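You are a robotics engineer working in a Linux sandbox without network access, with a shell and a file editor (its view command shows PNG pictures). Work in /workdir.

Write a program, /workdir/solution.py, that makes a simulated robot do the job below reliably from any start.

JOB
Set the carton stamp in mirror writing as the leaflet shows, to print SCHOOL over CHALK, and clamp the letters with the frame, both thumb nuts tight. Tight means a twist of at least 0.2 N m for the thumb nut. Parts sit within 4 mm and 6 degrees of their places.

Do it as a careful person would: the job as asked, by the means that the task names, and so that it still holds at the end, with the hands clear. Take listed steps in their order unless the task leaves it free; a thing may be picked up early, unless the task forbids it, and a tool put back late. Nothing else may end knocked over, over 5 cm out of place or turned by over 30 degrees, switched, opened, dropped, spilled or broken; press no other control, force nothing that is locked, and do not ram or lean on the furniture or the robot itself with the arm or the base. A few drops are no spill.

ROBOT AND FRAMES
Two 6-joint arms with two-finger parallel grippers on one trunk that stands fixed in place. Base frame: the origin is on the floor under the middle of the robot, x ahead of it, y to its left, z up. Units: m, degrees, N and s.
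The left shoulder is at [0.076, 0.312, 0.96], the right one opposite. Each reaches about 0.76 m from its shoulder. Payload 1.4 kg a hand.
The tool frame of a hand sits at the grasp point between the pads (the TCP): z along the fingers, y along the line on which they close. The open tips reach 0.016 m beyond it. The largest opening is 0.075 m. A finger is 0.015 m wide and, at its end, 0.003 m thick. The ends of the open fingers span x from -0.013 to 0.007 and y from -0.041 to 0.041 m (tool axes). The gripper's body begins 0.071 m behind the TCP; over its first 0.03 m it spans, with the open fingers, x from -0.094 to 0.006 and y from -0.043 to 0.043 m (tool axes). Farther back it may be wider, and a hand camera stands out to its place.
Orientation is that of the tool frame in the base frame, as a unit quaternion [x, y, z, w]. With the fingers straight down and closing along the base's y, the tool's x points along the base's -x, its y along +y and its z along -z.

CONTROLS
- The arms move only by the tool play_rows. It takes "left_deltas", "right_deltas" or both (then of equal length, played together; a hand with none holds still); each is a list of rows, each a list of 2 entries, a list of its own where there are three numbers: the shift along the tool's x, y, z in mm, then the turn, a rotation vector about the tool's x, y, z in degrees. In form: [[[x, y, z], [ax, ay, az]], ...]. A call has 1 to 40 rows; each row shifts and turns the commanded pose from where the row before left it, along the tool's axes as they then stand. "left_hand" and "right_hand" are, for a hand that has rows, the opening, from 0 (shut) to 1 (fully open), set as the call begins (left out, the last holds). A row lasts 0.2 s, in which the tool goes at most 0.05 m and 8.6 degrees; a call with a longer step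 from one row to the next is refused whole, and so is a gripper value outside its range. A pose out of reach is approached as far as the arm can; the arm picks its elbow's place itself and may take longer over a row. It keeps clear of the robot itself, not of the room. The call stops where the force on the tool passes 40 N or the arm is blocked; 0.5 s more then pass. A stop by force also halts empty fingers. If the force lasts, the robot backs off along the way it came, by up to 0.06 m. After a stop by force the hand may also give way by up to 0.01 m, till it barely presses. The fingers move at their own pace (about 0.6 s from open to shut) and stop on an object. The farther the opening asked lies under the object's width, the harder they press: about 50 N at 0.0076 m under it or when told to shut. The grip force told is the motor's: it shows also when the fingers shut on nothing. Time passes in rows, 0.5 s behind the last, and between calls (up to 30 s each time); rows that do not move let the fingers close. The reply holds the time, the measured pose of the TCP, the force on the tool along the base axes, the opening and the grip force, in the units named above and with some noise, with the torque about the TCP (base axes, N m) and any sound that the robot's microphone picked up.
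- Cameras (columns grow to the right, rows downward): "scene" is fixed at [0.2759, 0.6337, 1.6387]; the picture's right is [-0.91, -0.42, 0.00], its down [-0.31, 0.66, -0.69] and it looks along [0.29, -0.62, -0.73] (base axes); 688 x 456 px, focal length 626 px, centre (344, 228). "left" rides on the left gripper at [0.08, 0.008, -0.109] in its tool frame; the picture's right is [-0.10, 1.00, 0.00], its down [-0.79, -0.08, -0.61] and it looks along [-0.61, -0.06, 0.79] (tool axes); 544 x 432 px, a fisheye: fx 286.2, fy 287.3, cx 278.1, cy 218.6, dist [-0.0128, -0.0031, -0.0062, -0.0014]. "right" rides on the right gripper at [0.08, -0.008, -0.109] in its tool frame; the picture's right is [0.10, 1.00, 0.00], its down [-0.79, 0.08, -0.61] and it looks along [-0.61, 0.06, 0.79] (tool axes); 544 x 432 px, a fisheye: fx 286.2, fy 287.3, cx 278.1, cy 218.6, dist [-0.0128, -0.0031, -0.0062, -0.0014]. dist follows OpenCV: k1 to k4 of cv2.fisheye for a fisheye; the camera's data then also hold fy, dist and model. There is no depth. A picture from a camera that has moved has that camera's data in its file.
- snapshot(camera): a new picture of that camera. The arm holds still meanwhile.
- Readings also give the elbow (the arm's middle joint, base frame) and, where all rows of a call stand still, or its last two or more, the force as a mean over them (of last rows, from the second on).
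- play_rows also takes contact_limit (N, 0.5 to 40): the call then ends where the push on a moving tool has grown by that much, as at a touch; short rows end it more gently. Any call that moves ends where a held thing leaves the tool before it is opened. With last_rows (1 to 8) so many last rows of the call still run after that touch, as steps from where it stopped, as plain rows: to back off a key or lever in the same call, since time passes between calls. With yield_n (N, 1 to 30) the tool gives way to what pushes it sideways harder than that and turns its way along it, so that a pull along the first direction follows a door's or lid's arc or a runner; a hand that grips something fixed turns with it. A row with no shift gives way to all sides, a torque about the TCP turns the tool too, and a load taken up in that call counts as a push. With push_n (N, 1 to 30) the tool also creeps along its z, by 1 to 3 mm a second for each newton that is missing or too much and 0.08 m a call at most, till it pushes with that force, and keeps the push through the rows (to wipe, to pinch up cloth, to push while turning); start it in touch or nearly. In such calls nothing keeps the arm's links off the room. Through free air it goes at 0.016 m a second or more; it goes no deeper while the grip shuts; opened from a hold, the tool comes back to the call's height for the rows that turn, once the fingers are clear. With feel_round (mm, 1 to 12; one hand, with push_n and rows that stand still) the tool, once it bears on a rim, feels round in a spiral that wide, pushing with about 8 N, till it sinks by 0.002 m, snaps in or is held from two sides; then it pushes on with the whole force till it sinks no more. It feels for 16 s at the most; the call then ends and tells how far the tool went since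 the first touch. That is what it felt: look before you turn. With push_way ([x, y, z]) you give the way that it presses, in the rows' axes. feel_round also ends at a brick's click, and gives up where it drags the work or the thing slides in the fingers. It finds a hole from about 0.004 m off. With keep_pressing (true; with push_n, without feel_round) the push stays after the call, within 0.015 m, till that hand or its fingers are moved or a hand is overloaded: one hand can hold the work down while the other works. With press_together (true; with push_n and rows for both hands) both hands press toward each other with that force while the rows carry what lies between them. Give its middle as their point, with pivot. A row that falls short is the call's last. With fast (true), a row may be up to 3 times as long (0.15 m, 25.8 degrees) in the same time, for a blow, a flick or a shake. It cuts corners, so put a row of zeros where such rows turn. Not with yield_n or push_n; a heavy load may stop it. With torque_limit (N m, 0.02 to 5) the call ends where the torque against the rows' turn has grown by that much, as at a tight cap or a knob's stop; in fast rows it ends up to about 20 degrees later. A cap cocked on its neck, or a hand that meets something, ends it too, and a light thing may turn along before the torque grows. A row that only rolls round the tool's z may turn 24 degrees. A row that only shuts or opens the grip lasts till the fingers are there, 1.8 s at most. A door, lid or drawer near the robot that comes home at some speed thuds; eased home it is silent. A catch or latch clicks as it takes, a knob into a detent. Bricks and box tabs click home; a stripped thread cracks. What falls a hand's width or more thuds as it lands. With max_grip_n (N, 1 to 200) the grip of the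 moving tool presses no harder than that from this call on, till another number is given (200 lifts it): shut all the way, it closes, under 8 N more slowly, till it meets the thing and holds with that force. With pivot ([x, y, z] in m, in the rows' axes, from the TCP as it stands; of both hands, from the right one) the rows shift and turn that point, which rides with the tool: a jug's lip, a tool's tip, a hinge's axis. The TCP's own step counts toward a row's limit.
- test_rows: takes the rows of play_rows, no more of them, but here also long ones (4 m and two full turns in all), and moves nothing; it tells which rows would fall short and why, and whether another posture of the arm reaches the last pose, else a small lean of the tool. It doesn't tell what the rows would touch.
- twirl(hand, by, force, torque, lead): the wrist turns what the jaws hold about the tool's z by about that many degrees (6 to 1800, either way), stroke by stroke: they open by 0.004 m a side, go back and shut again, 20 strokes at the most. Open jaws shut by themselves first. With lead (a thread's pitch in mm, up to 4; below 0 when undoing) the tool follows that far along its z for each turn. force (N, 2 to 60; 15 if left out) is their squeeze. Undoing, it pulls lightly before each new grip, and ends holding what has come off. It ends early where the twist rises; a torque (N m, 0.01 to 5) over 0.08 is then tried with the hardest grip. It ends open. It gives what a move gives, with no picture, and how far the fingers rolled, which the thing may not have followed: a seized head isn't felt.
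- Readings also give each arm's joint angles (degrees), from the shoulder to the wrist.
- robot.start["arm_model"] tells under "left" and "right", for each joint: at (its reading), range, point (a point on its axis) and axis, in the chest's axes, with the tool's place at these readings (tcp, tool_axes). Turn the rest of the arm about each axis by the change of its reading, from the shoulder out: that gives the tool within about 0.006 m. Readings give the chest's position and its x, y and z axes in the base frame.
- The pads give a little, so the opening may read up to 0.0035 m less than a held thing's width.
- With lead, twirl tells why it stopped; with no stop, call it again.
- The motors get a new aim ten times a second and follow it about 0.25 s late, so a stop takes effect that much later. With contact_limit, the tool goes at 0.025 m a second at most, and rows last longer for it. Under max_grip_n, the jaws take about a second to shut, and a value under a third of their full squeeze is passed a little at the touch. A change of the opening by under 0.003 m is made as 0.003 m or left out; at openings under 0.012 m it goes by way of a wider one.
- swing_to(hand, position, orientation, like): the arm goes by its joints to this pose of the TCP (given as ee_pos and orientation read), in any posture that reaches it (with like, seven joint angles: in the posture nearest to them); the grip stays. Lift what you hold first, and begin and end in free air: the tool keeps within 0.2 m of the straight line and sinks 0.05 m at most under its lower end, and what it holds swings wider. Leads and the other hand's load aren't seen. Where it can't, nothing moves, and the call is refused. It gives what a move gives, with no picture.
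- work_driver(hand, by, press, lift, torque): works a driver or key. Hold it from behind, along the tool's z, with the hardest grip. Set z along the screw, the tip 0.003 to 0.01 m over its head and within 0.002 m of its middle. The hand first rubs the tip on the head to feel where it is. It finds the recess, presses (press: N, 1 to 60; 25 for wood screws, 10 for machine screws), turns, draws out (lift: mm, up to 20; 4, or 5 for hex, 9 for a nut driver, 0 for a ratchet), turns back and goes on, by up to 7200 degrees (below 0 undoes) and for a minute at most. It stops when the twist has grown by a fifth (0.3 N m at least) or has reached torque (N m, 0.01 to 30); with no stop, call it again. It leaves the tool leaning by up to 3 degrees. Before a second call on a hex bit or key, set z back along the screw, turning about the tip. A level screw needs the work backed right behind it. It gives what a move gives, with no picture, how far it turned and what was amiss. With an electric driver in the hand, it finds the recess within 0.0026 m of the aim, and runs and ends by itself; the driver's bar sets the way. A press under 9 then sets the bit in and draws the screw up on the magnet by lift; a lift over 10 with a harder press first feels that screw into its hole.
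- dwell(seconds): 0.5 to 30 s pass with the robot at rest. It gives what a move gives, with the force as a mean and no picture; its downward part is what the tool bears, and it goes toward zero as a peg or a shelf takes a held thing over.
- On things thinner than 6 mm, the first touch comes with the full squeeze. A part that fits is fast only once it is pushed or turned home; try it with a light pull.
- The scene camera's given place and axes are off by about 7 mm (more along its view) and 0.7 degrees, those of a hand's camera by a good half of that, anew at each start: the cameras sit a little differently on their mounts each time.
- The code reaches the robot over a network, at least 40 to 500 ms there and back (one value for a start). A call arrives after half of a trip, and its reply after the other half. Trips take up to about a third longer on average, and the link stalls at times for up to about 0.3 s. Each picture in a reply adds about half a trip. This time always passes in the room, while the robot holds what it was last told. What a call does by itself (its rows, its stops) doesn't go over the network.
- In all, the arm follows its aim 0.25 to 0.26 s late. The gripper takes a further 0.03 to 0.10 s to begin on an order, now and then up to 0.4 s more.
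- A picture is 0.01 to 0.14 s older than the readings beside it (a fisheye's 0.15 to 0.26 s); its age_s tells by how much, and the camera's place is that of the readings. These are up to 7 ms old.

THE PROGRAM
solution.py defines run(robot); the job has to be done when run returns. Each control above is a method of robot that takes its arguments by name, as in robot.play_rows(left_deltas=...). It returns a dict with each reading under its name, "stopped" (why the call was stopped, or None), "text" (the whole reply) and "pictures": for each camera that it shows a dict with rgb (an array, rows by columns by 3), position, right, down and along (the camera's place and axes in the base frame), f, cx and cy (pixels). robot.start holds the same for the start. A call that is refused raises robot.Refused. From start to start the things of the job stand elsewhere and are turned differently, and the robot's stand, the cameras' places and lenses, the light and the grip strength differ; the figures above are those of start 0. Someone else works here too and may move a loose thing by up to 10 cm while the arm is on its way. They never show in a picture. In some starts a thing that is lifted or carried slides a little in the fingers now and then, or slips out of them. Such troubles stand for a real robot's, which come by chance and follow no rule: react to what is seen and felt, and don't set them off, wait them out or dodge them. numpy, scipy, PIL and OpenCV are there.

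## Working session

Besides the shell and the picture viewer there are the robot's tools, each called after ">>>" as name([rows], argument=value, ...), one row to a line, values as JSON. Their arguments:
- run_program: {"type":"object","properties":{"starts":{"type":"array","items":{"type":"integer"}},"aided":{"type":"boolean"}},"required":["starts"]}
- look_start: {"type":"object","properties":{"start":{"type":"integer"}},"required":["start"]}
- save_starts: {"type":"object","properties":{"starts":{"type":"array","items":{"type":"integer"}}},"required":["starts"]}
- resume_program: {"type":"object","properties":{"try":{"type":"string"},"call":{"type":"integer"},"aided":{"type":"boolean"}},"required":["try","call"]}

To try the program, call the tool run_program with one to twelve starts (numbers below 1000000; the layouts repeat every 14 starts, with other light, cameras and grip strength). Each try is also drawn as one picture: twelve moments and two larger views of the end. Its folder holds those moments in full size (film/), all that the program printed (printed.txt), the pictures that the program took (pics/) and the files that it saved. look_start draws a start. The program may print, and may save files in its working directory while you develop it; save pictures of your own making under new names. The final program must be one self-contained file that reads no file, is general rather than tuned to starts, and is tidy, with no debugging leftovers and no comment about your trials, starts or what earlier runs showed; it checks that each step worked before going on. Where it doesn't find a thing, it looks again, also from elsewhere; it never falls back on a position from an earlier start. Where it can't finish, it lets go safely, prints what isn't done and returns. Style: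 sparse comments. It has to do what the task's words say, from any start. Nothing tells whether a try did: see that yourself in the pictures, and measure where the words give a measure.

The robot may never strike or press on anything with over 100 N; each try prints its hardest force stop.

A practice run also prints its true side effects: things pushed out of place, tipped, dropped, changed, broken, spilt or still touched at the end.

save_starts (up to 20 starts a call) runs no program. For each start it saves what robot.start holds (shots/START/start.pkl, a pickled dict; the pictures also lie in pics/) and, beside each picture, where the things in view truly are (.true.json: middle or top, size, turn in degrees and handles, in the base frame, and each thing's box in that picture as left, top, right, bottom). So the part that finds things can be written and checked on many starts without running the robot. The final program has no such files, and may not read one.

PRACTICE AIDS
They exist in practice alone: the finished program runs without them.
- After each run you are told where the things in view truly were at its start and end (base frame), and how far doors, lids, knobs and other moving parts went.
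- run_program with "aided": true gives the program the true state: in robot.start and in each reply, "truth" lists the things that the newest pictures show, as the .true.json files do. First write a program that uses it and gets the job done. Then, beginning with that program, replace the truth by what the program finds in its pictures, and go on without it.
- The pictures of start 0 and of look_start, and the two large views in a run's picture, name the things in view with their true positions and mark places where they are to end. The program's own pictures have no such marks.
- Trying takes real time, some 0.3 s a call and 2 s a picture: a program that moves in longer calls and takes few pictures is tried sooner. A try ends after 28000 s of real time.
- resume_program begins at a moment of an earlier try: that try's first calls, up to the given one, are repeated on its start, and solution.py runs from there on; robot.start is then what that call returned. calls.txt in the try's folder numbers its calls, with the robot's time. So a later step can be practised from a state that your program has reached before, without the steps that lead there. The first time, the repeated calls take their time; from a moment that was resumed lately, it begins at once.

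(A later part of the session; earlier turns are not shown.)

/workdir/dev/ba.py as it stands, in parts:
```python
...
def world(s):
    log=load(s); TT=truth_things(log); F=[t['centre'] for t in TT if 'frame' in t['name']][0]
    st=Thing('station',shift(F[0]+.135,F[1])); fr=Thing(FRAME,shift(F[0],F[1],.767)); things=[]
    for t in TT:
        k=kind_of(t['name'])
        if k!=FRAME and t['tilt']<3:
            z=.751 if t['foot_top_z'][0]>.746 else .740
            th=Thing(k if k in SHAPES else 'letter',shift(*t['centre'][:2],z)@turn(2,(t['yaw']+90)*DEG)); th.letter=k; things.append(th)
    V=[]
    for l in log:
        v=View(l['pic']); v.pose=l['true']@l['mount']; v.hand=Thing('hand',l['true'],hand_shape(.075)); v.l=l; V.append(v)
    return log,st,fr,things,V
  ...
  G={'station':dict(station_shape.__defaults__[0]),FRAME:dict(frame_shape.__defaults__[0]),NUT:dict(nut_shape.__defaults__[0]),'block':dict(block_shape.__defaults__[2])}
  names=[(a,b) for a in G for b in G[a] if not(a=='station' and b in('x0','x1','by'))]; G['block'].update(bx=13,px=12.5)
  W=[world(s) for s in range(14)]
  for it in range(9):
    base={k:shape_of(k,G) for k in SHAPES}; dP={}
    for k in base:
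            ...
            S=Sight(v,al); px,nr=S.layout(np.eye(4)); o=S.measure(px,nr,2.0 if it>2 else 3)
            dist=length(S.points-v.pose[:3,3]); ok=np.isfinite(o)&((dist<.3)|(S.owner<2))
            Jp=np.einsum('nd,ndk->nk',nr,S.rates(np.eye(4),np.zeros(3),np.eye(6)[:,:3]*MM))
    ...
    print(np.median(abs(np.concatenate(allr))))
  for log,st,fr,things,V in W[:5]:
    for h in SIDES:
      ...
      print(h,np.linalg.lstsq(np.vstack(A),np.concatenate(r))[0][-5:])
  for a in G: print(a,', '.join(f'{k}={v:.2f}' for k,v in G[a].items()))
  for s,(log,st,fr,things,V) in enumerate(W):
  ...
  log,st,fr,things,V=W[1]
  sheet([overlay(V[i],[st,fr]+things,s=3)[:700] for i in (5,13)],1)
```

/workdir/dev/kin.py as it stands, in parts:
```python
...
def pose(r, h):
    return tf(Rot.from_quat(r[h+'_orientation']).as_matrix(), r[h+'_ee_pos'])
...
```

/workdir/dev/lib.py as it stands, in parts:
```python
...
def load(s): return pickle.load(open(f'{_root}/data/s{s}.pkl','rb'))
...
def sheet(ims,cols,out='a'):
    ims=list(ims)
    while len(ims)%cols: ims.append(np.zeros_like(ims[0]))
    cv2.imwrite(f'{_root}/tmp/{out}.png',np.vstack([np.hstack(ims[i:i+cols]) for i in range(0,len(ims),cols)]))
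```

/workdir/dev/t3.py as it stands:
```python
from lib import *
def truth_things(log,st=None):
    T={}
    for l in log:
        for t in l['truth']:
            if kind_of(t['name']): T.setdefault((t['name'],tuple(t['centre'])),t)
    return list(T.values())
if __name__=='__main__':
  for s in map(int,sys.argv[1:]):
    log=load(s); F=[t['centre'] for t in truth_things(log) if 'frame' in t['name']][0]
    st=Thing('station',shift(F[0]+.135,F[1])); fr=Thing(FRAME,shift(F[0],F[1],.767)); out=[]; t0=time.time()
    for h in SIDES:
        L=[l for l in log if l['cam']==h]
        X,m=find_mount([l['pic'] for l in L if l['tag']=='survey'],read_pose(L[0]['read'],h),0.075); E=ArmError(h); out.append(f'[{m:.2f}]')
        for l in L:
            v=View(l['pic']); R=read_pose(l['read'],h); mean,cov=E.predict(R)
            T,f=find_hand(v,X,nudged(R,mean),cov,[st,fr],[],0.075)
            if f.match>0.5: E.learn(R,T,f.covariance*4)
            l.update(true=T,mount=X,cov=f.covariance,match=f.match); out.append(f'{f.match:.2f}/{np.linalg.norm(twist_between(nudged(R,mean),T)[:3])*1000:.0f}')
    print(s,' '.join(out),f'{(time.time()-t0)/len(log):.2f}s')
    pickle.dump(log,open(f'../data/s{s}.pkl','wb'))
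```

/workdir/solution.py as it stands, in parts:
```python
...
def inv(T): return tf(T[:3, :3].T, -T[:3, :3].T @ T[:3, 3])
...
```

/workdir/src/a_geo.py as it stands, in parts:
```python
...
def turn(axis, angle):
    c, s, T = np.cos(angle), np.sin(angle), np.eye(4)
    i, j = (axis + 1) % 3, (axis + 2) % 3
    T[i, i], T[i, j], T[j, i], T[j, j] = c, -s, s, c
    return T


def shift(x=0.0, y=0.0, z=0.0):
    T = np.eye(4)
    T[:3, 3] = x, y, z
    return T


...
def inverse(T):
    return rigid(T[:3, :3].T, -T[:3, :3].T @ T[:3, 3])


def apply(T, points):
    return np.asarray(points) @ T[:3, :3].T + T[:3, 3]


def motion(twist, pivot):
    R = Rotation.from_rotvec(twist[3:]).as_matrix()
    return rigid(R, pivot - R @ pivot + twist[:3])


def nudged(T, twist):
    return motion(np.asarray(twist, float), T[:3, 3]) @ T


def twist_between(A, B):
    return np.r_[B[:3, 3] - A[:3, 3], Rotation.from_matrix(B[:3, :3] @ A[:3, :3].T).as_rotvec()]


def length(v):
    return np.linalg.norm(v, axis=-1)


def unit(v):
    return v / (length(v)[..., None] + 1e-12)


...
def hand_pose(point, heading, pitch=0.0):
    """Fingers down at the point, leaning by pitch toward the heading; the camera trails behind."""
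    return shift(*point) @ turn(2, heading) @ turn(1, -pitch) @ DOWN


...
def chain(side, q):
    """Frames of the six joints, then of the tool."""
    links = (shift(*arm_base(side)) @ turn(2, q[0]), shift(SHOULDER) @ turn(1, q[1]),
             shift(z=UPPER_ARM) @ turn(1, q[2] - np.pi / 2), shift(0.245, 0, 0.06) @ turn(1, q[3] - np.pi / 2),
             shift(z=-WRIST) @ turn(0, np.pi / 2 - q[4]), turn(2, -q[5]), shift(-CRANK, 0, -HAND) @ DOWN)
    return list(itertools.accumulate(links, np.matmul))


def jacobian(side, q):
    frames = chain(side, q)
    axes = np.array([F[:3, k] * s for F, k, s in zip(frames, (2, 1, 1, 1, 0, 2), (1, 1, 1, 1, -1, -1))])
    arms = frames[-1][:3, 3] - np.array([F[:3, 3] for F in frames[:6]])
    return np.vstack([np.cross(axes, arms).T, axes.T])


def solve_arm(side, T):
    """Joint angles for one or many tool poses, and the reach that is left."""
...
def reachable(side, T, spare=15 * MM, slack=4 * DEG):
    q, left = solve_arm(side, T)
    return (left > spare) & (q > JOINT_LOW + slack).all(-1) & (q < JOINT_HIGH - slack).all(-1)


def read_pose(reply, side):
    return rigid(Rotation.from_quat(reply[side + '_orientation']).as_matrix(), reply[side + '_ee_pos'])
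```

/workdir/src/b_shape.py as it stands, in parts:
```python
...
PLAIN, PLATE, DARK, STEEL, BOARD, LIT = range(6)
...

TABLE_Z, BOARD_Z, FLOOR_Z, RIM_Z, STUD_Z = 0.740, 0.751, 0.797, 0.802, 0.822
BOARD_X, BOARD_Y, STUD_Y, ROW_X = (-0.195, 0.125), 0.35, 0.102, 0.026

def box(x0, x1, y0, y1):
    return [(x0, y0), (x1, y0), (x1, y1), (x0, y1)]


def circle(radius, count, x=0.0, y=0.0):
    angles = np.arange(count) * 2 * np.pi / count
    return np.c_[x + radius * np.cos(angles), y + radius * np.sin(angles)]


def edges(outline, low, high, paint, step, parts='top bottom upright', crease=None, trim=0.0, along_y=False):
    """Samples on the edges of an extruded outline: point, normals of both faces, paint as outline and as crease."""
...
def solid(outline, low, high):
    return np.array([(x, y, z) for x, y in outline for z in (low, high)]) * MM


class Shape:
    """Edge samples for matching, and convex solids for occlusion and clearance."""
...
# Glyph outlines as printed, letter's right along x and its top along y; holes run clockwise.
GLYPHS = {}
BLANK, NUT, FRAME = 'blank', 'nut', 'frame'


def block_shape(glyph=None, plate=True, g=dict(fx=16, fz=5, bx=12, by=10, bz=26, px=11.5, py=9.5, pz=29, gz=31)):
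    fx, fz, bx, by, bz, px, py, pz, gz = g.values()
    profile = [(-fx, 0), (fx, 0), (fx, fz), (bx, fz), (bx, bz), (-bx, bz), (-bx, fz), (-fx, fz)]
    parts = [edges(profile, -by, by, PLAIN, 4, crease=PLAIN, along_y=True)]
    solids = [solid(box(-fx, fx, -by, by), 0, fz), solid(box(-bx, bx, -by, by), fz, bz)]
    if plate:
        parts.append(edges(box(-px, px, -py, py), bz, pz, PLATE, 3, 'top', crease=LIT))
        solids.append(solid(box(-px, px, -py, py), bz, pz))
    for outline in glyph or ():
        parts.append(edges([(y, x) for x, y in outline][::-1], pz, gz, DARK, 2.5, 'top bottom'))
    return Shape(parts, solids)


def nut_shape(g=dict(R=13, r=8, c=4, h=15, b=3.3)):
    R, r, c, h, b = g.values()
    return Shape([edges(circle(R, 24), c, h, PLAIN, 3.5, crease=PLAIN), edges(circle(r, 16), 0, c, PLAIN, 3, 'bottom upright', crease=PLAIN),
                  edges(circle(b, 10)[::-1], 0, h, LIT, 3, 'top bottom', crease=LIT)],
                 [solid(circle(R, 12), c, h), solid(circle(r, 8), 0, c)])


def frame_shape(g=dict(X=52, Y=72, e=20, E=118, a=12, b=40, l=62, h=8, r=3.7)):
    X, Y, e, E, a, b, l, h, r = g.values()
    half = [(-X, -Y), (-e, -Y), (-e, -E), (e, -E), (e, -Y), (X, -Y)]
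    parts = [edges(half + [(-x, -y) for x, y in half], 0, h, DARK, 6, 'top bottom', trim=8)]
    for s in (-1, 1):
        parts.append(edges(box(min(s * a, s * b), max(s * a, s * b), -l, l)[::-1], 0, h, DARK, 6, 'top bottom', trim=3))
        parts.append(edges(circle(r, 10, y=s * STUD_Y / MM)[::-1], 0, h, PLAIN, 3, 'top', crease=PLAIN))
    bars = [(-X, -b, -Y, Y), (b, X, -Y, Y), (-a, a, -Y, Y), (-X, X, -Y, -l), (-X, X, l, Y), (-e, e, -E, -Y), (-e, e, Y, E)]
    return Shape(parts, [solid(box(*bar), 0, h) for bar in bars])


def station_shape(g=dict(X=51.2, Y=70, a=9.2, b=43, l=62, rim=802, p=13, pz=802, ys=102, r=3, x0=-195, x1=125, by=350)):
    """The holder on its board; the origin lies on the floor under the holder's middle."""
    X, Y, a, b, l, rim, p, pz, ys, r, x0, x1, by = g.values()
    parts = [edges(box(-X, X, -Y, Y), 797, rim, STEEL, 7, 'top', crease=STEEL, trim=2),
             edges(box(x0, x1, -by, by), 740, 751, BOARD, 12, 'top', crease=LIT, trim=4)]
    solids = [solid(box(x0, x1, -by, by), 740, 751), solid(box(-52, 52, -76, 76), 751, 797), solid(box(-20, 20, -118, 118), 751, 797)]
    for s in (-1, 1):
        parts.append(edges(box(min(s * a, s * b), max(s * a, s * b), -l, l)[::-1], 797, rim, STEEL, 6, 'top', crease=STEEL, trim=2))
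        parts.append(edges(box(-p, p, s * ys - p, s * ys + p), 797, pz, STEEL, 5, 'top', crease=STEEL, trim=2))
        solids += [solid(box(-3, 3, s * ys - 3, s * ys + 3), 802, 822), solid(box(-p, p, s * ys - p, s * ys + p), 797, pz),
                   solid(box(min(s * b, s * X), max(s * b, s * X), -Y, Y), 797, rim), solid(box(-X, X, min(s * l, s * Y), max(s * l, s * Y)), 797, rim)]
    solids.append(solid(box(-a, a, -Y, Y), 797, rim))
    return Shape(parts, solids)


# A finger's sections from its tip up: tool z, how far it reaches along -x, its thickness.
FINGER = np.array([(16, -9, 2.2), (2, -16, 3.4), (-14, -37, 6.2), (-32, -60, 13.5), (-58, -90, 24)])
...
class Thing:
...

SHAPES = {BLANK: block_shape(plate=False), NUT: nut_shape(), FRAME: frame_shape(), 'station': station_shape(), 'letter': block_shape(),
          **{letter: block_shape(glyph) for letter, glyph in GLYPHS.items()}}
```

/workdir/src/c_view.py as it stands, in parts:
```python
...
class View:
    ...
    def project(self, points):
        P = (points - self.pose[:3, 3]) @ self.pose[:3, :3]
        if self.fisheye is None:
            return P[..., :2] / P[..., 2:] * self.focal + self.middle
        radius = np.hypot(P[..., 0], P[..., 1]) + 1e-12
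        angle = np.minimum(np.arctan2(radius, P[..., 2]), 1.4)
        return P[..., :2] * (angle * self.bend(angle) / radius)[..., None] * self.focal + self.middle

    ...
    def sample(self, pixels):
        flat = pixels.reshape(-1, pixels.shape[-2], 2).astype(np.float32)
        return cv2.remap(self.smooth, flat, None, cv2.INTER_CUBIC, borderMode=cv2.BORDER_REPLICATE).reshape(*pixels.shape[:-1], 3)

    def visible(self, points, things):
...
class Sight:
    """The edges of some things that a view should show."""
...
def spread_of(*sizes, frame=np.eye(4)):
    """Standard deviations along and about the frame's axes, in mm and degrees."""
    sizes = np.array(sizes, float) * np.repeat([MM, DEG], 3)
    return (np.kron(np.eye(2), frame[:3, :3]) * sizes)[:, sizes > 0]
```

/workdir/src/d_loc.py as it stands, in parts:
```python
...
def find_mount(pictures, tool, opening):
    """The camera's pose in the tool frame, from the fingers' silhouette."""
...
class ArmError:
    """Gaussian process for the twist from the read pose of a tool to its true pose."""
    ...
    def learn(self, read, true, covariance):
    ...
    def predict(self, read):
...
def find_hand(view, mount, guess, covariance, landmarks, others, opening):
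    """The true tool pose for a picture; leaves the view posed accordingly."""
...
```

```bash
cd /workdir/dev; cat > conv.py <<'E'
from lib import *
for n,s in ((14,2),(15,10)):
    old=pickle.load(open(f'../tmp/ba_005_start{s}.pkl','rb')); ref=load(s)
    X={l['cam']:l['mount'] for l in ref}
    for l in old: l.update(mount=X[l['cam']],true=l['Ttrue']@inverse(X[l['cam']]),tag='old')
    pickle.dump(old,open(f'../data/s{n}.pkl','wb'))
E
python conv.py; python - <<'E'
s=open('../src/b_shape.py').read()
s=s.replace("h=8, r=3.7)","h=8, r=3.7, ys=100.3)").replace("X, Y, e, E, a, b, l, h, r = g","X, Y, e, E, a, b, l, h, r, ys = g").replace("y=s * STUD_Y / MM","y=s * ys")
s=s.replace("X=51.2, Y=70, a=9.2, b=43, l=62, rim=802, p=13, pz=802, ys=102","X=51.5, Y=69.8, a=9, b=43.2, l=61, rim=802.3, p=13.3, pz=802.2, ys=100.4")
s=s.replace("fx=16, fz=5, bx=12, by=10, bz=26, px=11.5, py=9.5, pz=29","fx=16, fz=5.6, bx=12.9, by=9.8, bz=25.5, px=12.4, py=9.4, pz=28.9")
open('../src/b_shape.py','w').write(s)
s=open('ba.py').read()
s=s.replace("for s in range(14)]","for s in range(16)]").replace("; G['block'].update(bx=13,px=12.5)","").replace("in W[:5]","in W[:0]")
s=s.replace("ok=np.isfinite(o)&((dist<.3)|(S.owner<2))","ok=np.isfinite(o)&((dist<.25)|(S.paint==BOARD)|((S.owner<2)&(dist<.3)))")
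s=s.replace("  for a in G: print","""  e=np.array([np.r_[t.pose[:2,3]-st.pose[:2,3],t.pose[:2,3]-t.p0] for log,st,fr,things,V in W[:14] for t in things])*1000
  print('vs truth',np.median(e[:,2:],0),np.median(abs(e[:,2:]),0),np.median(e[:,3]/e[:,1]),'frame',np.mean([fr.pose[:2,3]-st.pose[:2,3] for log,st,fr,things,V in W],0)*1000)
  for a in G: print""").replace("th.letter=k;","th.letter=k; th.p0=th.pose[:2,3].copy();")
open('ba.py','w').write(s)
E
export OMP_NUM_THREADS=1 OPENBLAS_NUM_THREADS=1; time python ba.py | tail -6
cat > gl.py <<'E'
from ba import *
from collections import defaultdict
acc=defaultdict(list)
ys,xs=np.mgrid[13:-13:261j,-10:10:201j]   # glyph coords: x right (= block y), y up (= block x)
for s in range(16):
    log,st,fr,things,V=world(s)
    for t,(k,P) in zip(things,log[0]['things']): t.pose=P
    for t in things:
        if t.letter in(NUT,BLANK): continue
        for v in V:
            d=v.pose[:3,3]-t.centre
            P=apply(t.pose,np.stack([ys,xs,0*xs+30.3],-1)*MM)
            if length(d)<.3 and unit(d)[2]>.8 and v.visible(P[::65,::50].reshape(-1,3)+[0,0,.001],things+[st]).all():
                a=v.sample(v.project(P))[...,0]; lo,hi=np.percentile(a,[8,92]); acc[t.letter].append(((a-lo)/(hi-lo),length(d)**-4))
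M={k:np.average([a for a,w in L],0,[w for a,w in L]) for k,L in acc.items()}; print({k:len(L) for k,L in acc.items()})
pickle.dump(M,open('../data/glyph.pkl','wb'))
ims=[]
for k,m in M.items():
    im=np.uint8(np.clip(m,0,1)*255); im=cv2.cvtColor(im,cv2.COLOR_GRAY2BGR)
    mask=np.uint8(m<0.52); mask[:12]=mask[-12:]=0; mask[:,:9]=mask[:,-9:]=0
    cs,_=cv2.findContours(mask,cv2.RETR_CCOMP,cv2.CHAIN_APPROX_NONE)
    cs=[cv2.approxPolyDP(c,3.2,True) for c in cs if cv2.contourArea(c)>300]; cv2.polylines(im,cs,True,(0,0,255)); ims.append(cv2.resize(im,None,fx=1.6,fy=1.6))
    print(k,[[(round((x-100)/10,1),round((130-y)/10,1)) for x,y in c[:,0].tolist()] for c in cs])
sheet(ims,5)
E
python gl.py
```

```text
0.1598249831366468
vs truth [0. 0.] [0.11 0.24] nan frame [-135.28   -0.04]
station X=51.67, Y=69.82, a=8.77, b=43.53, l=61.59, rim=802.58, p=13.59, pz=802.17, ys=100.21, r=3.00, x0=-195.00, x1=125.00, by=350.00
frame X=52.07, Y=71.91, e=19.99, E=118.03, a=12.05, b=40.14, l=61.80, h=7.58, r=3.97, ys=101.14
nut R=12.62, r=8.76, c=4.52, h=15.04, b=3.12
block fx=15.91, fz=5.64, bx=12.86, by=9.74, bz=25.39, px=12.32, py=9.35, pz=28.89, gz=31.00
{'C': 45, 'H': 34, 'O': 51, 'L': 65, 'K': 24, 'E': 37, 'R': 41, 'A': 16, 'S': 16}
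C [[(-1.0, 10.3), (-4.3, 9.0), (-6.2, 7.0), (-7.6, 3.4), (-7.8, -1.8), (-6.3, -6.4), (-4.2, -8.8), (-1.8, -10.0), (1.8, -10.3), (4.9, -9.0), (6.8, -6.9), (7.5, -4.8), (6.5, -3.7), (4.8, -3.2), (1.6, -6.1), (-0.2, -6.3), (-1.7, -5.7), (-3.0, -4.0), (-3.7, -1.6), (-3.2, 3.8), (-1.7, 5.7), (-0.3, 6.3), (2.3, 5.9), (4.6, 3.7), (6.7, 4.1), (7.3, 5.2), (6.2, 7.6), (4.5, 9.2), (2.5, 10.1)]]
H [[(-7.2, 9.9), (-7.9, 8.0), (-8.0, -0.3), (-7.9, -8.3), (-7.4, -9.9), (-6.6, -10.4), (-4.9, -10.4), (-4.1, -9.9), (-3.6, -3.2), (-2.9, -2.2), (1.8, -1.9), (2.7, -2.2), (3.4, -3.2), (3.8, -9.6), (4.6, -10.3), (7.0, -10.1), (7.7, -7.9), (7.3, 9.6), (6.3, 10.2), (4.5, 10.1), (3.9, 9.6), (3.4, 3.5), (2.7, 2.5), (-1.2, 2.2), (-2.7, 2.4), (-3.6, 3.3), (-4.2, 9.7), (-5.4, 10.2)]]
O [[(-0.2, 10.4), (-3.7, 9.3), (-5.9, 7.2), (-7.5, 3.5), (-7.8, -1.0), (-6.9, -5.0), (-5.5, -7.5), (-2.6, -9.7), (0.9, -10.1), (3.9, -9.0), (6.3, -6.4), (7.6, -3.0), (7.9, 2.0), (7.0, 5.5), (5.1, 8.4), (2.9, 9.9)], [(-0.6, 6.4), (0.7, 6.4), (2.4, 5.5), (4.0, 1.9), (4.1, -1.0), (3.5, -3.8), (2.4, -5.4), (0.9, -6.2), (-0.9, -6.1), (-2.7, -4.7), (-3.9, -1.3), (-3.4, 3.9), (-1.9, 5.9)]]
L [[(-7.5, 10.0), (-8.1, 9.1), (-8.3, 6.1), (-8.1, -9.6), (-6.9, -10.4), (6.5, -10.5), (7.6, -10.1), (8.1, -7.7), (7.3, -6.7), (-1.2, -6.3), (-2.4, -5.7), (-2.8, -3.8), (-3.0, 9.3), (-4.4, 10.3)]]
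K [[(6.5, 10.3), (4.1, 10.6), (2.9, 10.2), (-2.5, 4.3), (-3.4, 5.0), (-4.1, 10.1), (-6.2, 10.5), (-7.6, 9.9), (-7.9, -7.3), (-7.3, -10.0), (-5.1, -10.3), (-4.0, -9.6), (-3.5, -4.0), (-2.4, -2.5), (-1.2, -3.3), (3.3, -9.8), (4.6, -10.3), (7.3, -10.0), (7.0, -8.4), (1.3, 1.0), (1.4, 2.1), (6.5, 8.9)]]
E [[(-7.1, 9.9), (-7.7, 6.9), (-7.6, -9.8), (-5.7, -10.5), (7.0, -10.3), (7.6, -8.3), (6.8, -6.8), (-2.8, -6.3), (-3.3, -5.4), (-3.2, -3.0), (-2.5, -2.3), (5.3, -2.0), (6.2, -1.1), (6.2, 0.9), (5.7, 1.7), (-2.8, 2.3), (-3.3, 3.2), (-3.1, 5.5), (-1.7, 6.1), (6.3, 6.3), (7.0, 7.0), (6.8, 9.6), (5.9, 10.1)]]
R [[(-7.3, 9.8), (-7.8, 8.8), (-7.6, -9.6), (-6.2, -10.2), (-4.5, -10.1), (-3.9, -9.6), (-3.4, -3.7), (-2.7, -2.9), (-1.0, -2.8), (0.4, -4.0), (3.6, -9.8), (6.8, -10.0), (7.1, -8.6), (4.3, -2.7), (4.5, -1.7), (6.5, 1.1), (7.0, 2.9), (6.9, 5.6), (6.0, 7.7), (4.5, 9.1), (2.0, 10.0), (-4.9, 10.2)], [(-3.1, 5.8), (-1.2, 6.4), (1.7, 6.1), (2.8, 4.7), (2.5, 2.3), (0.8, 1.1), (-3.1, 1.4), (-3.5, 2.2)]]
A [[(-1.5, 10.0), (-2.6, 8.7), (-7.6, -9.5), (-6.8, -10.2), (-4.6, -10.0), (-2.4, -5.6), (1.7, -5.3), (2.7, -6.1), (4.2, -9.9), (6.5, -10.2), (7.2, -9.5), (7.2, -8.3), (2.5, 8.5), (1.2, 10.0)], [(-0.2, 2.2), (0.8, 0.3), (0.3, -1.1), (-1.1, -0.4)]]
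S [[(-2.0, 10.0), (-4.7, 9.0), (-6.0, 7.6), (-6.9, 5.0), (-6.7, 2.5), (-5.5, 0.5), (-4.1, -0.6), (2.5, -2.9), (3.4, -4.0), (3.3, -5.2), (1.9, -6.4), (-0.5, -6.6), (-2.5, -5.9), (-4.1, -4.2), (-5.5, -4.0), (-7.1, -4.7), (-7.4, -6.1), (-6.5, -7.8), (-3.8, -9.8), (-0.6, -10.5), (2.4, -10.3), (5.1, -9.3), (6.6, -8.0), (7.7, -5.4), (7.6, -2.8), (6.9, -1.1), (5.5, 0.5), (-1.4, 3.0), (-2.4, 3.9), (-2.6, 5.2), (-1.5, 6.3), (0.5, 6.5), (3.6, 4.6), (5.5, 4.4), (6.7, 5.0), (6.9, 6.2), (5.8, 8.2), (4.0, 9.6), (2.1, 10.1)]]/workdir/dev/ba.py:71: RuntimeWarning: invalid value encountered in divide
  print('vs truth',np.median(e[:,2:],0),np.median(abs(e[:,2:]),0),np.median(e[:,3]/e[:,1]),'frame',np.mean([fr.pose[:2,3]-st.pose[:2,3] for log,st,fr,things,V in W],0)*1000)

real	0m37.311s
user	0m36.232s
sys	0m0.948s
```

View /workdir/tmp/a.png

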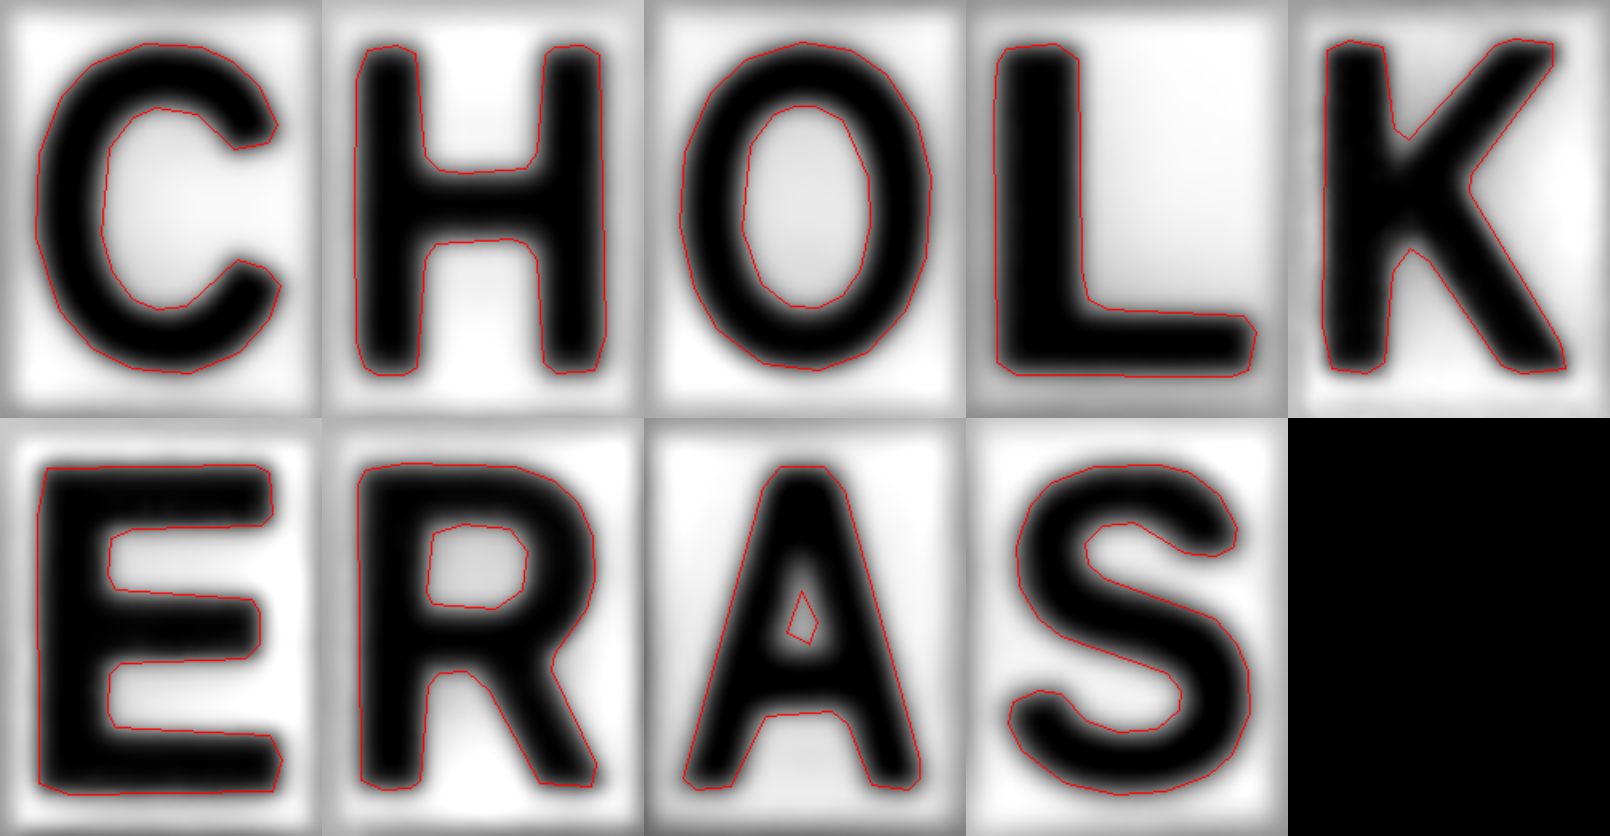

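```bash
cd /workdir/dev; cat > rect.py <<'E'
from ba import *
def mean_view(kind,z,xr,yr,sel,ppm=6):
    X,Y=np.meshgrid(np.arange(xr[0],xr[1],1/ppm),np.arange(yr[0],yr[1],1/ppm),indexing='ij'); acc=0;W=1e-9
    for s in range(16):
        log,st,fr,things,V=world(s); t=st if kind=='station' else fr
        P=apply(t.pose,np.stack([X,Y,0*X+z],-1)*MM)
        for v in V:
            d=v.pose[:3,3]-P; c=P[::12,::12]; 
            vis=v.visible(c.reshape(-1,3)+[0,0,.03],[]).reshape(c.shape[:2]); vis=cv2.resize(cv2.erode(np.float32(vis),np.ones((3,3))),X.shape[::-1])
            w=vis*(unit(d)[...,2]>sel)*length(d)**-6*(length(d)<.3)
            if w.max()>0: acc=acc+v.sample(v.project(P))*w[...,None]; W=W+w
    im=np.uint8(np.clip(acc/W[...,None],0,255))[:,:,::-1].copy()
    for y in (-100,100,-61,61): cv2.line(im,(int((y-yr[0])*ppm),0),(int((y-yr[0])*ppm),999),(0,0,255),1)
    cv2.line(im,(0,int(-xr[0]*ppm)),(9999,int(-xr[0]*ppm)),(0,0,255),1)
    return im
sheet([mean_view(FRAME,8,(-56,56),(-125,125),.7),mean_view('station',802.3,(-56,56),(-125,125),.7)],1)
E
python rect.py
```

```text
(no output)
```

View /workdir/tmp/a.png

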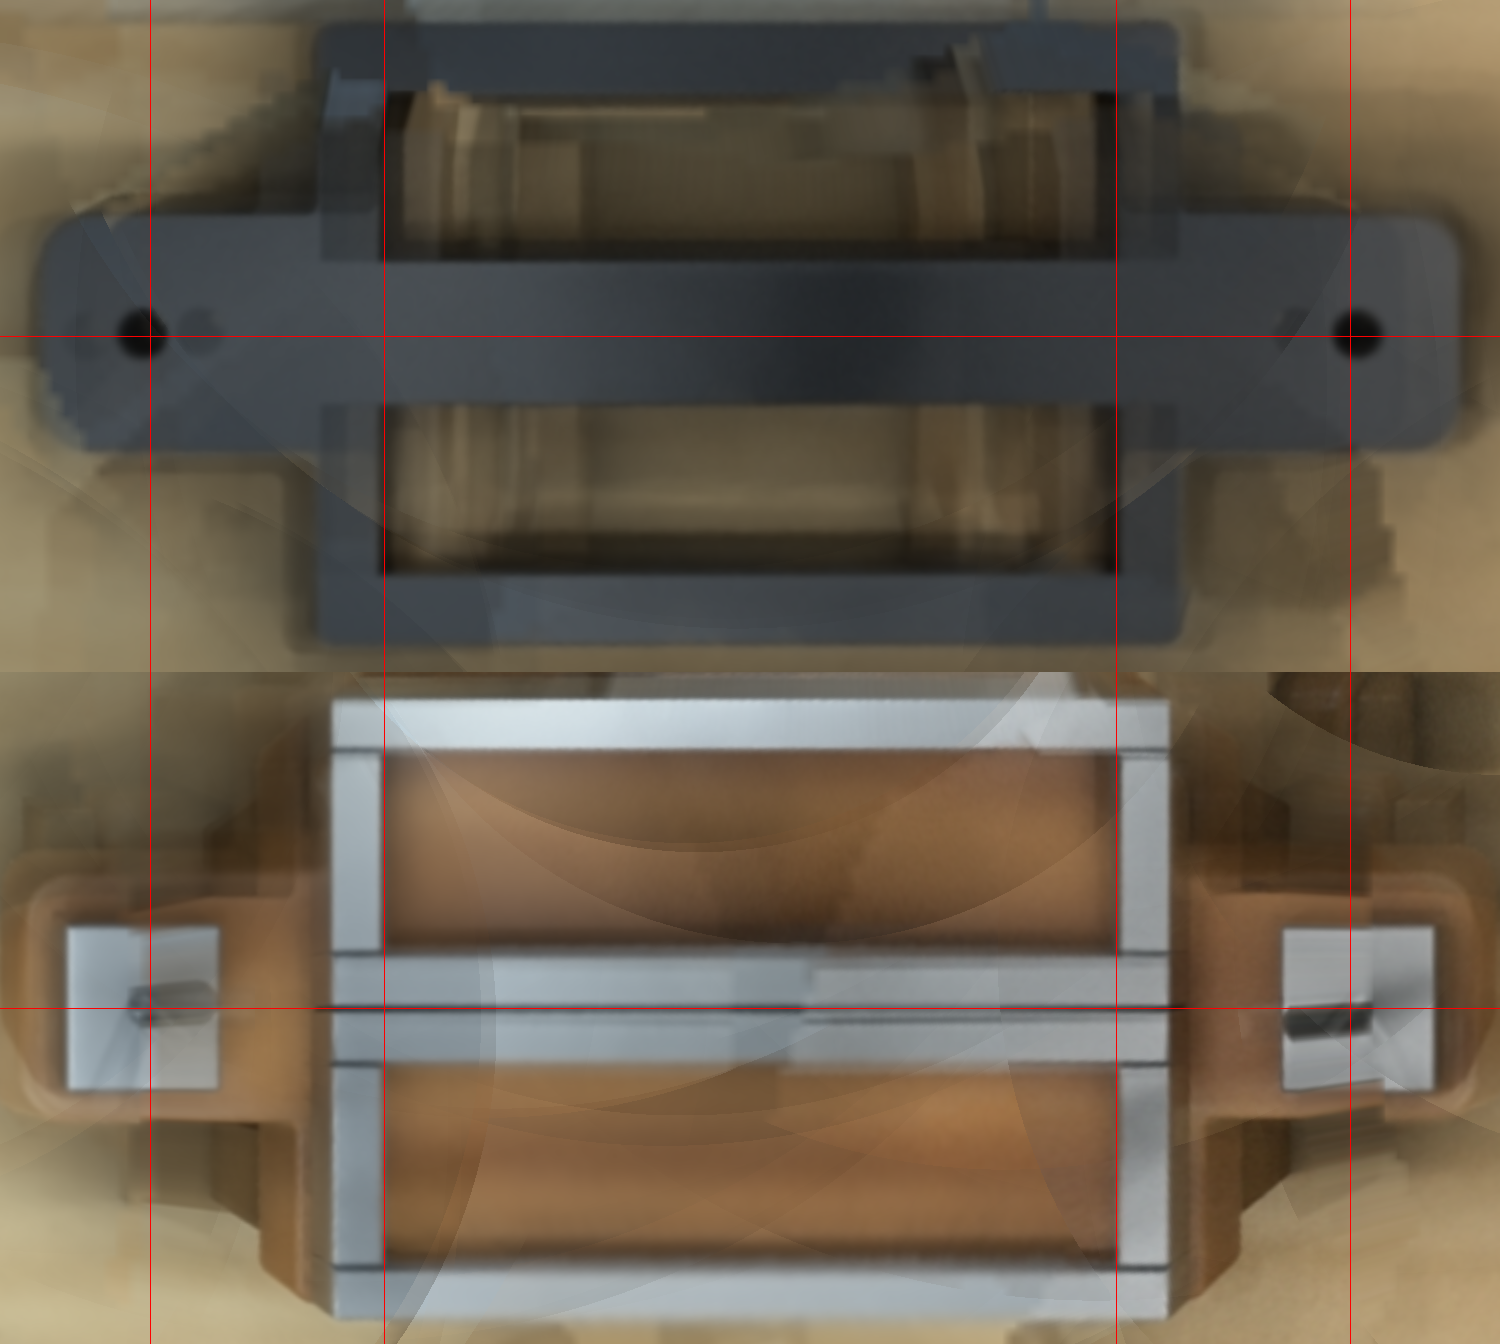

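```bash
cd /workdir/dev; python - <<'E'
s=open('../src/b_shape.py').read()
s=s.replace("GLYPHS = {}\n",'''GLYPHS = {
    'A': [[(-7.6, -10), (-4.1, -10), (-2.7, -5), (2.5, -5), (3.9, -10), (7.6, -10), (1.9, 10), (-2, 10)], [(-1.7, -1.7), (0, 4.7), (1.6, -1.7)]],
    'C': [[(-0.5, 10.2), (-4.3, 8.8), (-6.8, 5.3), (-7.6, 0), (-6.6, -5.4), (-4, -8.8), (0, -10.2), (4.7, -8.9), (7.4, -4.6), (4.4, -3.3),
           (2.6, -5.9), (0, -6.5), (-2.6, -5), (-3.8, 0), (-2.7, 5), (0, 6.6), (2.6, 6), (4.3, 3.7), (7.3, 4.8), (4.4, 9.1)]],
    'E': [[(-7.5, -10), (7.5, -10), (7.5, -6.7), (-3.5, -6.7), (-3.5, -1.8), (6.3, -1.8), (6.3, 1.6), (-3.5, 1.6), (-3.5, 6.6), (7.1, 6.6),
           (7.1, 10), (-7.5, 10)]],
    'H': [[(-7.6, -10), (-3.8, -10), (-3.8, -1.7), (3.7, -1.7), (3.7, -10), (7.6, -10), (7.6, 10), (3.7, 10), (3.7, 2), (-3.8, 2), (-3.8, 10),
           (-7.6, 10)]],
    'K': [[(-7.6, -10), (-3.9, -10), (-3.9, -3.6), (-2, -1.6), (3.4, -10), (7.6, -10), (0.6, 1.3), (7, 10), (2.9, 10), (-3.9, 1.6), (-3.9, 10),
           (-7.6, 10)]],
    'L': [[(-7.8, -10.1), (7.8, -10.1), (7.8, -6.7), (-3.1, -6.7), (-3.1, 10), (-7.8, 10)]],
    'O': [circle(1, 14) * (7.8, 10.3), circle(1, 10)[::-1] * (4.3, 6.8)],
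    'R': [[(-7.5, -10), (-3.9, -10), (-3.9, -2.4), (-0.3, -2.4), (3.5, -10), (7.5, -10), (3.5, -1.8), (6.2, 1), (6.8, 4.5), (5.4, 8.2), (1.5, 10),
           (-7.5, 10)], [(-3.8, 1), (-3.8, 6.7), (1.8, 6.6), (3.2, 4), (1.6, 1)]],
    'S': [[(0, 10.1), (-4.6, 8.9), (-6.8, 4.8), (-5.4, 0.7), (-2, -1.1), (2.8, -2.7), (3.7, -4.8), (2, -6.7), (-2, -6.5), (-3.9, -4.1),
           (-7.5, -4.8), (-5.2, -8.9), (0, -10.3), (5.2, -9), (7.6, -4.6), (5.9, -0.2), (2, 1.6), (-2.2, 3.1), (-3, 5.2), (-1.2, 6.8), (2, 6.5),
           (3.5, 4.6), (7, 5.1), (4.7, 9)]]}
''')
s=s.replace("h=8, r=3.7, ys=100.3","h=7.8, r=4.1, ys=101.2").replace("X=52, Y=72, e=20, E=118, a=12, b=40, l=62,","X=52, Y=72, e=20, E=118, a=12, b=40.1, l=61.8,")
s=s.replace("X=51.5, Y=69.8, a=9, b=43.2, l=61, rim=802.3, p=13.3, pz=802.2, ys=100.4","X=51.5, Y=69.8, a=9, b=43.2, l=61.6, rim=802.3, p=13.5, p0=88.7, p1=114, pz=802.2, ys=101.2, top=822")
s=s.replace("rim, p, pz, ys, r, x0","rim, p, p0, p1, pz, ys, top, r, x0")
s=s.replace("parts.append(edges(box(-p, p, s * ys - p, s * ys + p), 797, pz, STEEL, 5, 'top', crease=STEEL, trim=2))","parts.append(edges(box(-p, p, *sorted((s * p0, s * p1))), 797, pz, STEEL, 5, 'top', crease=STEEL, trim=2))\n        parts.append(edges(circle(r, 12, y=s * ys), 804, top, PLAIN, 3, 'top upright'))")
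s=s.replace("solid(box(-3, 3, s * ys - 3, s * ys + 3), 802, 822)","solid(circle(3, 8, y=s * ys), 802, 822)")
s=s.replace("R=13, r=8, c=4, h=15, b=3.3","R=12.7, r=8.7, c=4.5, h=15, b=3.1")
open('../src/b_shape.py','w').write(s)
s=open('ba.py').read()
s=s.replace(",np.median(e[:,3]/e[:,1])",",np.polyfit(e[:,1],e[:,3].clip(-1.5,1.5),1)*[1000,1]").replace("range(9):\n    base","range(7):\n    base").replace("for i in (5,13)","for i in (5,13)")
open('ba.py','w').write(s)
E
export OMP_NUM_THREADS=1 OPENBLAS_NUM_THREADS=1; time python ba.py | tail -6
```

```text
0.17981068929101973
vs truth [0. 0.] [0.12 0.26] [0.96 0.01] frame [-135.23   -0.01]
station X=51.63, Y=69.78, a=8.76, b=43.49, l=61.54, rim=802.63, p=13.62, p0=88.48, p1=113.70, pz=802.19, ys=101.14, top=821.41, r=3.00, x0=-195.00, x1=125.00, by=350.00
frame X=52.06, Y=71.87, e=19.98, E=117.98, a=12.03, b=40.16, l=61.84, h=7.64, r=3.97, ys=101.12
nut R=12.62, r=9.25, c=4.56, h=15.09, b=3.12
block fx=15.89, fz=5.68, bx=12.85, by=9.74, bz=25.41, px=12.32, py=9.36, pz=29.19, gz=30.76
real	0m38.069s
user	0m37.024s
sys	0m0.881s
```

```bash
cd /workdir; python - <<'E'
s=open('src/b_shape.py').read()
a=s.index("def block_shape"); b=s.index("# A finger's sections")
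s=s[:a]+'''def block_shape(glyph=None):
    """Origin under the foot; the letter's top points along x."""
    profile = [(-15.9, 0), (15.9, 0), (15.9, 5.7), (12.9, 5.7), (12.9, 25.5), (-12.9, 25.5), (-12.9, 5.7), (-15.9, 5.7)]
    parts = [edges(profile, -9.8, 9.8, PLAIN, 4, crease=PLAIN, along_y=True)]
    solids = [solid(box(-15.9, 15.9, -9.8, 9.8), 0, 5.7), solid(box(-12.9, 12.9, -9.8, 9.8), 5.7, 25.5)]
    if glyph is not None:
        parts.append(edges(box(-12.3, 12.3, -9.4, 9.4), 25.5, 29.1, PLATE, 3, 'top', crease=LIT))
        parts += [edges([(y, x) for x, y in outline][::-1], 29.1, 30.8, DARK, 2.5, 'top bottom') for outline in glyph]
        solids.append(solid(box(-12.3, 12.3, -9.4, 9.4), 25.5, 29.1))
    return Shape(parts, solids)


def nut_shape():
    """Origin under the collar."""
    return Shape([edges(circle(12.7, 24), 4.5, 15, PLAIN, 3.5, crease=PLAIN), edges(circle(8.6, 16), 0, 4.5, PLAIN, 3, 'bottom upright', crease=PLAIN),
                  edges(circle(3.1, 10)[::-1], 0, 15, LIT, 3, 'top bottom', crease=LIT)],
                 [solid(circle(12.8, 12), 4.5, 15), solid(circle(8.6, 8), 0, 4.5)])


def frame_shape():
    half = [(-52, -72), (-20, -72), (-20, -118), (20, -118), (20, -72), (52, -72)]
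    parts = [edges(half + [(-x, -y) for x, y in half], 0, 7.7, DARK, 6, 'top bottom', trim=8)]
    for s in (-1, 1):
        parts.append(edges(box(*sorted((s * 12, s * 40.1)), -61.8, 61.8)[::-1], 0, 7.7, DARK, 6, 'top bottom', trim=3))
        parts.append(edges(circle(4, 10, y=s * STUD_Y / MM)[::-1], 0, 7.7, PLAIN, 3, 'top', crease=PLAIN))
    bars = [(-52, -40.1, -72, 72), (40.1, 52, -72, 72), (-12, 12, -72, 72), (-52, 52, -72, -61.8), (-52, 52, 61.8, 72),
            (-20, 20, -118, -72), (-20, 20, 72, 118)]
    return Shape(parts, [solid(box(*bar), 0, 7.7) for bar in bars])


def station_shape():
    """The holder on its board; the origin lies on the floor under the holder's middle."""
    board, floor, rim = box(-195, 125, -350, 350), FLOOR_Z / MM, RIM_Z / MM
    parts = [edges(box(-51.6, 51.6, -69.8, 69.8), floor, rim, STEEL, 7, 'top', crease=STEEL, trim=2),
             edges(board, 740, 751, BOARD, 12, 'top', crease=LIT, trim=4)]
    solids = [solid(board, 740, 751), solid(box(-52, 52, -76, 76), 751, floor), solid(box(-20, 20, -118, 118), 751, floor),
              solid(box(-8.8, 8.8, -69.8, 69.8), floor, rim)]
    for s in (-1, 1):
        plate, stud = box(-13.6, 13.6, *sorted((s * 88.5, s * 113.7))), circle(3, 12, y=s * STUD_Y / MM)
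        parts += [edges(box(*sorted((s * 8.8, s * 43.4)), -61.5, 61.5)[::-1], floor, rim, STEEL, 6, 'top', crease=STEEL, trim=2),
                  edges(plate, floor, 802.2, STEEL, 5, 'top', crease=STEEL, trim=2), edges(stud, 804, STUD_Z / MM, PLAIN, 3, 'top upright')]
        solids += [solid(stud, 802, STUD_Z / MM), solid(plate, floor, 802.2), solid(box(*sorted((s * 43.4, s * 51.6)), -69.8, 69.8), floor, rim),
                   solid(box(-51.6, 51.6, *sorted((s * 61.5, s * 69.8))), floor, rim)]
    return Shape(parts, solids)


'''+s[b:]
s=s.replace("0.740, 0.751, 0.797, 0.802, 0.822","0.740, 0.751, 0.797, 0.8025, 0.8216").replace("0.35, 0.102, 0.026","0.35, 0.1011, 0.0261")
s=s.replace("BLANK: block_shape(plate=False)","BLANK: block_shape()").replace("'letter': block_shape(),","'letter': block_shape([]),")
open('src/b_shape.py','w').write(s)
E
cat > src/e_arm.py <<'E'
# ---------------------------------------------------------------- moving an arm

OPEN = 0.075
DITHER = np.array([0.6, -1.8, 1.8, -1.2, 0.9, 0.9]) * DEG


def row_between(A, B):
    D = inverse(A) @ B
    return [(D[:3, 3] / MM).tolist(), Rotation.from_matrix(D[:3, :3]).as_rotvec(degrees=True).tolist()]


def line(A, B, step=0.045, angle=8 * DEG):
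    twist = twist_between(A, B)
    count = max(1, int(np.ceil(max(length(twist[:3]) / step, length(twist[3:]) / angle))))
    return [nudged(A, twist * (k + 1) / count) for k in range(count)]


def joint_line(side, A, B):
    a, b = solve_arm(side, A)[0], solve_arm(side, B)[0]
    count = int(max(abs(b - a).max() / (8 * DEG), length((B - A)[:3, 3]) / 0.045)) + 1
    return [chain(side, a + (b - a) * k / count)[-1] for k in range(1, count)] + [B]


class Arm:
    """Takes true tool poses and plays the commands that should lead to them."""

    def __init__(self, robot, side):
        self.robot, self.side, self.error = robot, side, ArmError(side)
        self.reply = robot.start
        self.command = self.read
        self.mount = inverse(self.read) @ View(robot.start['pictures'][side]).pose
        self.fix = self.read, np.zeros(6)
        self.held = self.grip = None

    @property
    def read(self):
        return read_pose(self.reply, self.side)

    @property
    def opening(self):
        return self.reply[self.side + '_grip_width']

    def offset(self, read):
        """The model's twist from read to true, plus what the last picture showed beyond it if that was near."""
        near = np.exp(-(length(twist_between(read, self.fix[0]) * [1, 1, 1, 0.2, 0.2, 0.2]) / 0.08) ** 2)
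        return self.error.predict(read)[0] + self.fix[1] * near * 0.7

    @property
    def pose(self):
        return nudged(self.read, self.offset(self.read))

    def command_for(self, pose):
        return nudged(pose, -self.offset(nudged(pose, -self.offset(pose))))

    def saw(self, pose, covariance):
        self.error.learn(self.read, pose, covariance)
        self.fix = self.read, twist_between(self.read, pose) - self.error.predict(self.read)[0]

    def dither(self, command, size=1.0, count=8):
        """A fading shake that lets the sticking joints settle on the command."""
        q = solve_arm(self.side, command)[0]
        back = inverse(chain(self.side, q)[-1]) @ command
        return [chain(self.side, q + DITHER * size * (1 - k / count) * (-1) ** k)[-1] @ back for k in range(count)] + [command]

    def play(self, commands, opening=None, **options):
        """Returns why the arm stopped early, or None."""
        steps = [self.command]
        for command in commands:
            steps += line(steps[-1], command, 0.049, 8.5 * DEG)
        if opening is not None:
            options[self.side + '_hand'] = float(np.clip(opening / OPEN, 0, 1))
        for k in range(0, len(steps) - 1, 40):
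            part = steps[k:k + 41]
            self.reply = self.robot.play_rows(**{self.side + '_deltas': [row_between(*pair) for pair in zip(part, part[1:])]}, **options)
            self.command = self.read if self.reply['stopped'] else part[-1]
            if self.reply['stopped']:
                return self.reply['stopped']
        return None

    def move(self, poses, shake=1.0, rest=1, **options):
        commands = [self.command_for(pose) for pose in poses]
        return self.play(commands + (self.dither(commands[-1], shake) if shake else []) + commands[-1:] * rest, **options)

    def picture(self):
        return self.robot.snapshot(camera=self.side)['pictures'][self.side]


E
cat > dev/x.py <<'E'
import pickle, time
np.set_printoptions(precision=2,suppress=True,linewidth=170)
U=np.repeat([1e3,1/DEG],3)
def kind_of(n): return NUT if 'nut' in n else BLANK if 'blank' in n else FRAME if 'frame' in n else n[7].upper() if 'letter' in n else None
def aim(h,P,d,t=0,pitch=0):
    az=np.arctan2(P[1]-0.3*SIDES[h],P[0]-0.06)
    for p in range(pitch,60,3):
        T=hand_pose(P,az+t*DEG,p*DEG)@shift(z=-d)
        if reachable(h,T): return T
class X:
    def __init__(s,robot,h='right'):
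        s.robot=robot; s.a=a=Arm(robot,h); s.log=[]; s.h=h
        F=s.F=np.array([t['centre'] for t in robot.start['truth'] if t['name']=='clamp frame'][0]); s.truth={}
        s.st=Thing('station',shift(F[0]+.135,F[1])); s.fr=Thing(FRAME,shift(F[0],F[1],.767)); s.things=[]; s.marks=[s.st,s.fr]
        for t in robot.start['truth']:
            k=kind_of(t['name'])
            if k and k!=FRAME and t['tilt']<3: s.things.append(Thing(k,shift(*t['centre'][:2],.751 if t['foot_top_z'][0]>.746 else .74)@turn(2,(t['yaw']+90)*DEG)))
        P=[]
        for dx,dy in [(0.0,0.33),(0.16,0.33),(0.02,0.19)]:
            a.play(joint_line(h,a.command,aim(h,np.r_[F[:2]+(dx,dy*SIDES[h]),.76],.15))+[a.command]*0); a.play([a.command]); P.append((a.picture(),a.reply))
        a.mount,m=find_mount([p for p,r in P],read_pose(P[0][1],h),.075)
        for p,a.reply in P: s.look(p)
    def look(s,p=None,tag=''):
        a=s.a; p=p or a.picture(); v=s.v=View(p); guess=a.pose
        if a.held: a.held.pose=guess@a.grip
        marks=[t for t in s.marks if t is not a.held]
        T,f=find_hand(v,a.mount,guess,a.error.predict(a.read)[1],marks,s.things+([a.held] if a.held else []),a.opening); s.fit=f
        if f.match>.4: a.saw(T,f.covariance*4)
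        else: print('bad match',f.match)
        s.T=T
        if a.held:
            t=a.held; t.pose=T@a.grip
            g=Fit([Sight(v,[t],s.marks)],T[:3,3],spread_of(1,.5,1,.7,2,.7,frame=T),search=600); t.pose=g.motion@t.pose; a.grip=inverse(T)@t.pose; s.hfit=g
        s.log.append(dict(cam=s.h,tag=tag,pic=p,true=T,mount=a.mount,read={k:v for k,v in a.reply.items() if k not in('pictures','truth')},cmd=a.command,grip=a.grip,held=a.held and a.held.kind,st=s.st.pose))
        return T
    def refit(s,t,sp=(3,3,.7,.3,.3,5)):
        g=Fit([Sight(s.v,[t],[o for o in s.things+s.marks if o is not t])],t.centre,spread_of(*sp),search=800); t.pose=g.motion@t.pose; return g
    def go(s,G,**k): return s.a.move(joint_line(s.h,s.a.pose,G),**k)
    def servo(s,goal,n=3,tol=1.0,tag=''):
        for i in range(n):
            s.a.move(line(s.a.pose,goal(),.02)); T=s.look(tag=tag); e=twist_between(goal(),T)*U; print(' ',tag,'err',e,f'{s.fit.match:.2f}')
            if length(e[:3])<tol: break
    def tr(s,name):
        return [(t['centre'],t['yaw'],t['tilt']) for t in s.a.reply.get('truth',[]) if name in t['name']]
    def save(s): pickle.dump(s.log,open('log.pkl','wb'))
E
cat > dev/e6.py <<'E'
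def run(robot):
    global DITHER
    x=X(robot); a=x.a; S=x.st.pose[:3,3]
    G=hand_pose(S+(0,-0.02,0.865),90*DEG,28*DEG); G=motion(np.array([0,-8*DEG,0,0,0,0])[[3,4,5,0,1,2]],G[:3,3])@G
    print(reachable('right',G),solve_arm('right',G))
    x.go(G@shift(z=-.04)); x.look(); a.move([G]); x.look(); B=a.command
    rng=np.random.default_rng(0)
    for name,d,n in [('none',None,0),('std',[.6,-1.8,1.8,-1.2,.9,.9],8),('base',[1.2,-1.8,1.8,-1.5,1.5,1.5],8),('long',[1.5,-2.2,2.2,-1.8,1.8,1.8],14),('short',[1.0,-1.8,1.8,-1.2,1.2,1.2],4)]:
        E=[]
        for i in range(7):
            e=unit(rng.normal(size=3))*.012
            a.play([shift(*e)@B])
            if d: DITHER=np.array(d)*DEG
            a.play([B]+(a.dither(B,1,n) if d else [])+[B]); T=x.look()
            J=np.linalg.inv(jacobian('right',solve_arm('right',B)[0]))
            E.append(np.r_[twist_between(B,a.read)*U,twist_between(a.read,T)*U,twist_between(B,T)*U])
        print(name,'read-cmd mean',np.mean(E,0)[:3],'std',np.std(E,0)[:3],'true-read std',np.std(E,0)[6:12],'true-cmd',np.mean(E,0)[12:15],np.std(E,0)[12:15])
    t=a.reply['time_s']; a.reply=robot.swing_to(hand='right',position=B[:3,3].tolist(),orientation=Rotation.from_matrix(B[:3,:3]).as_quat().tolist()); print(a.reply['time_s']-t,twist_between(B,a.read)*U); print(a.reply['text'][:300])
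    a.play(a.dither(B)+[B]); print(twist_between(B,a.read)*U)
    x.save()
E
cat > build.sh <<'E'
#!/bin/bash
cd /workdir; cat src/[a-e]_*.py dev/x.py dev/$1.py > solution.py; python -m py_compile solution.py
E
chmod +x build.sh; ./build.sh e6
```

```text
(no output)
```

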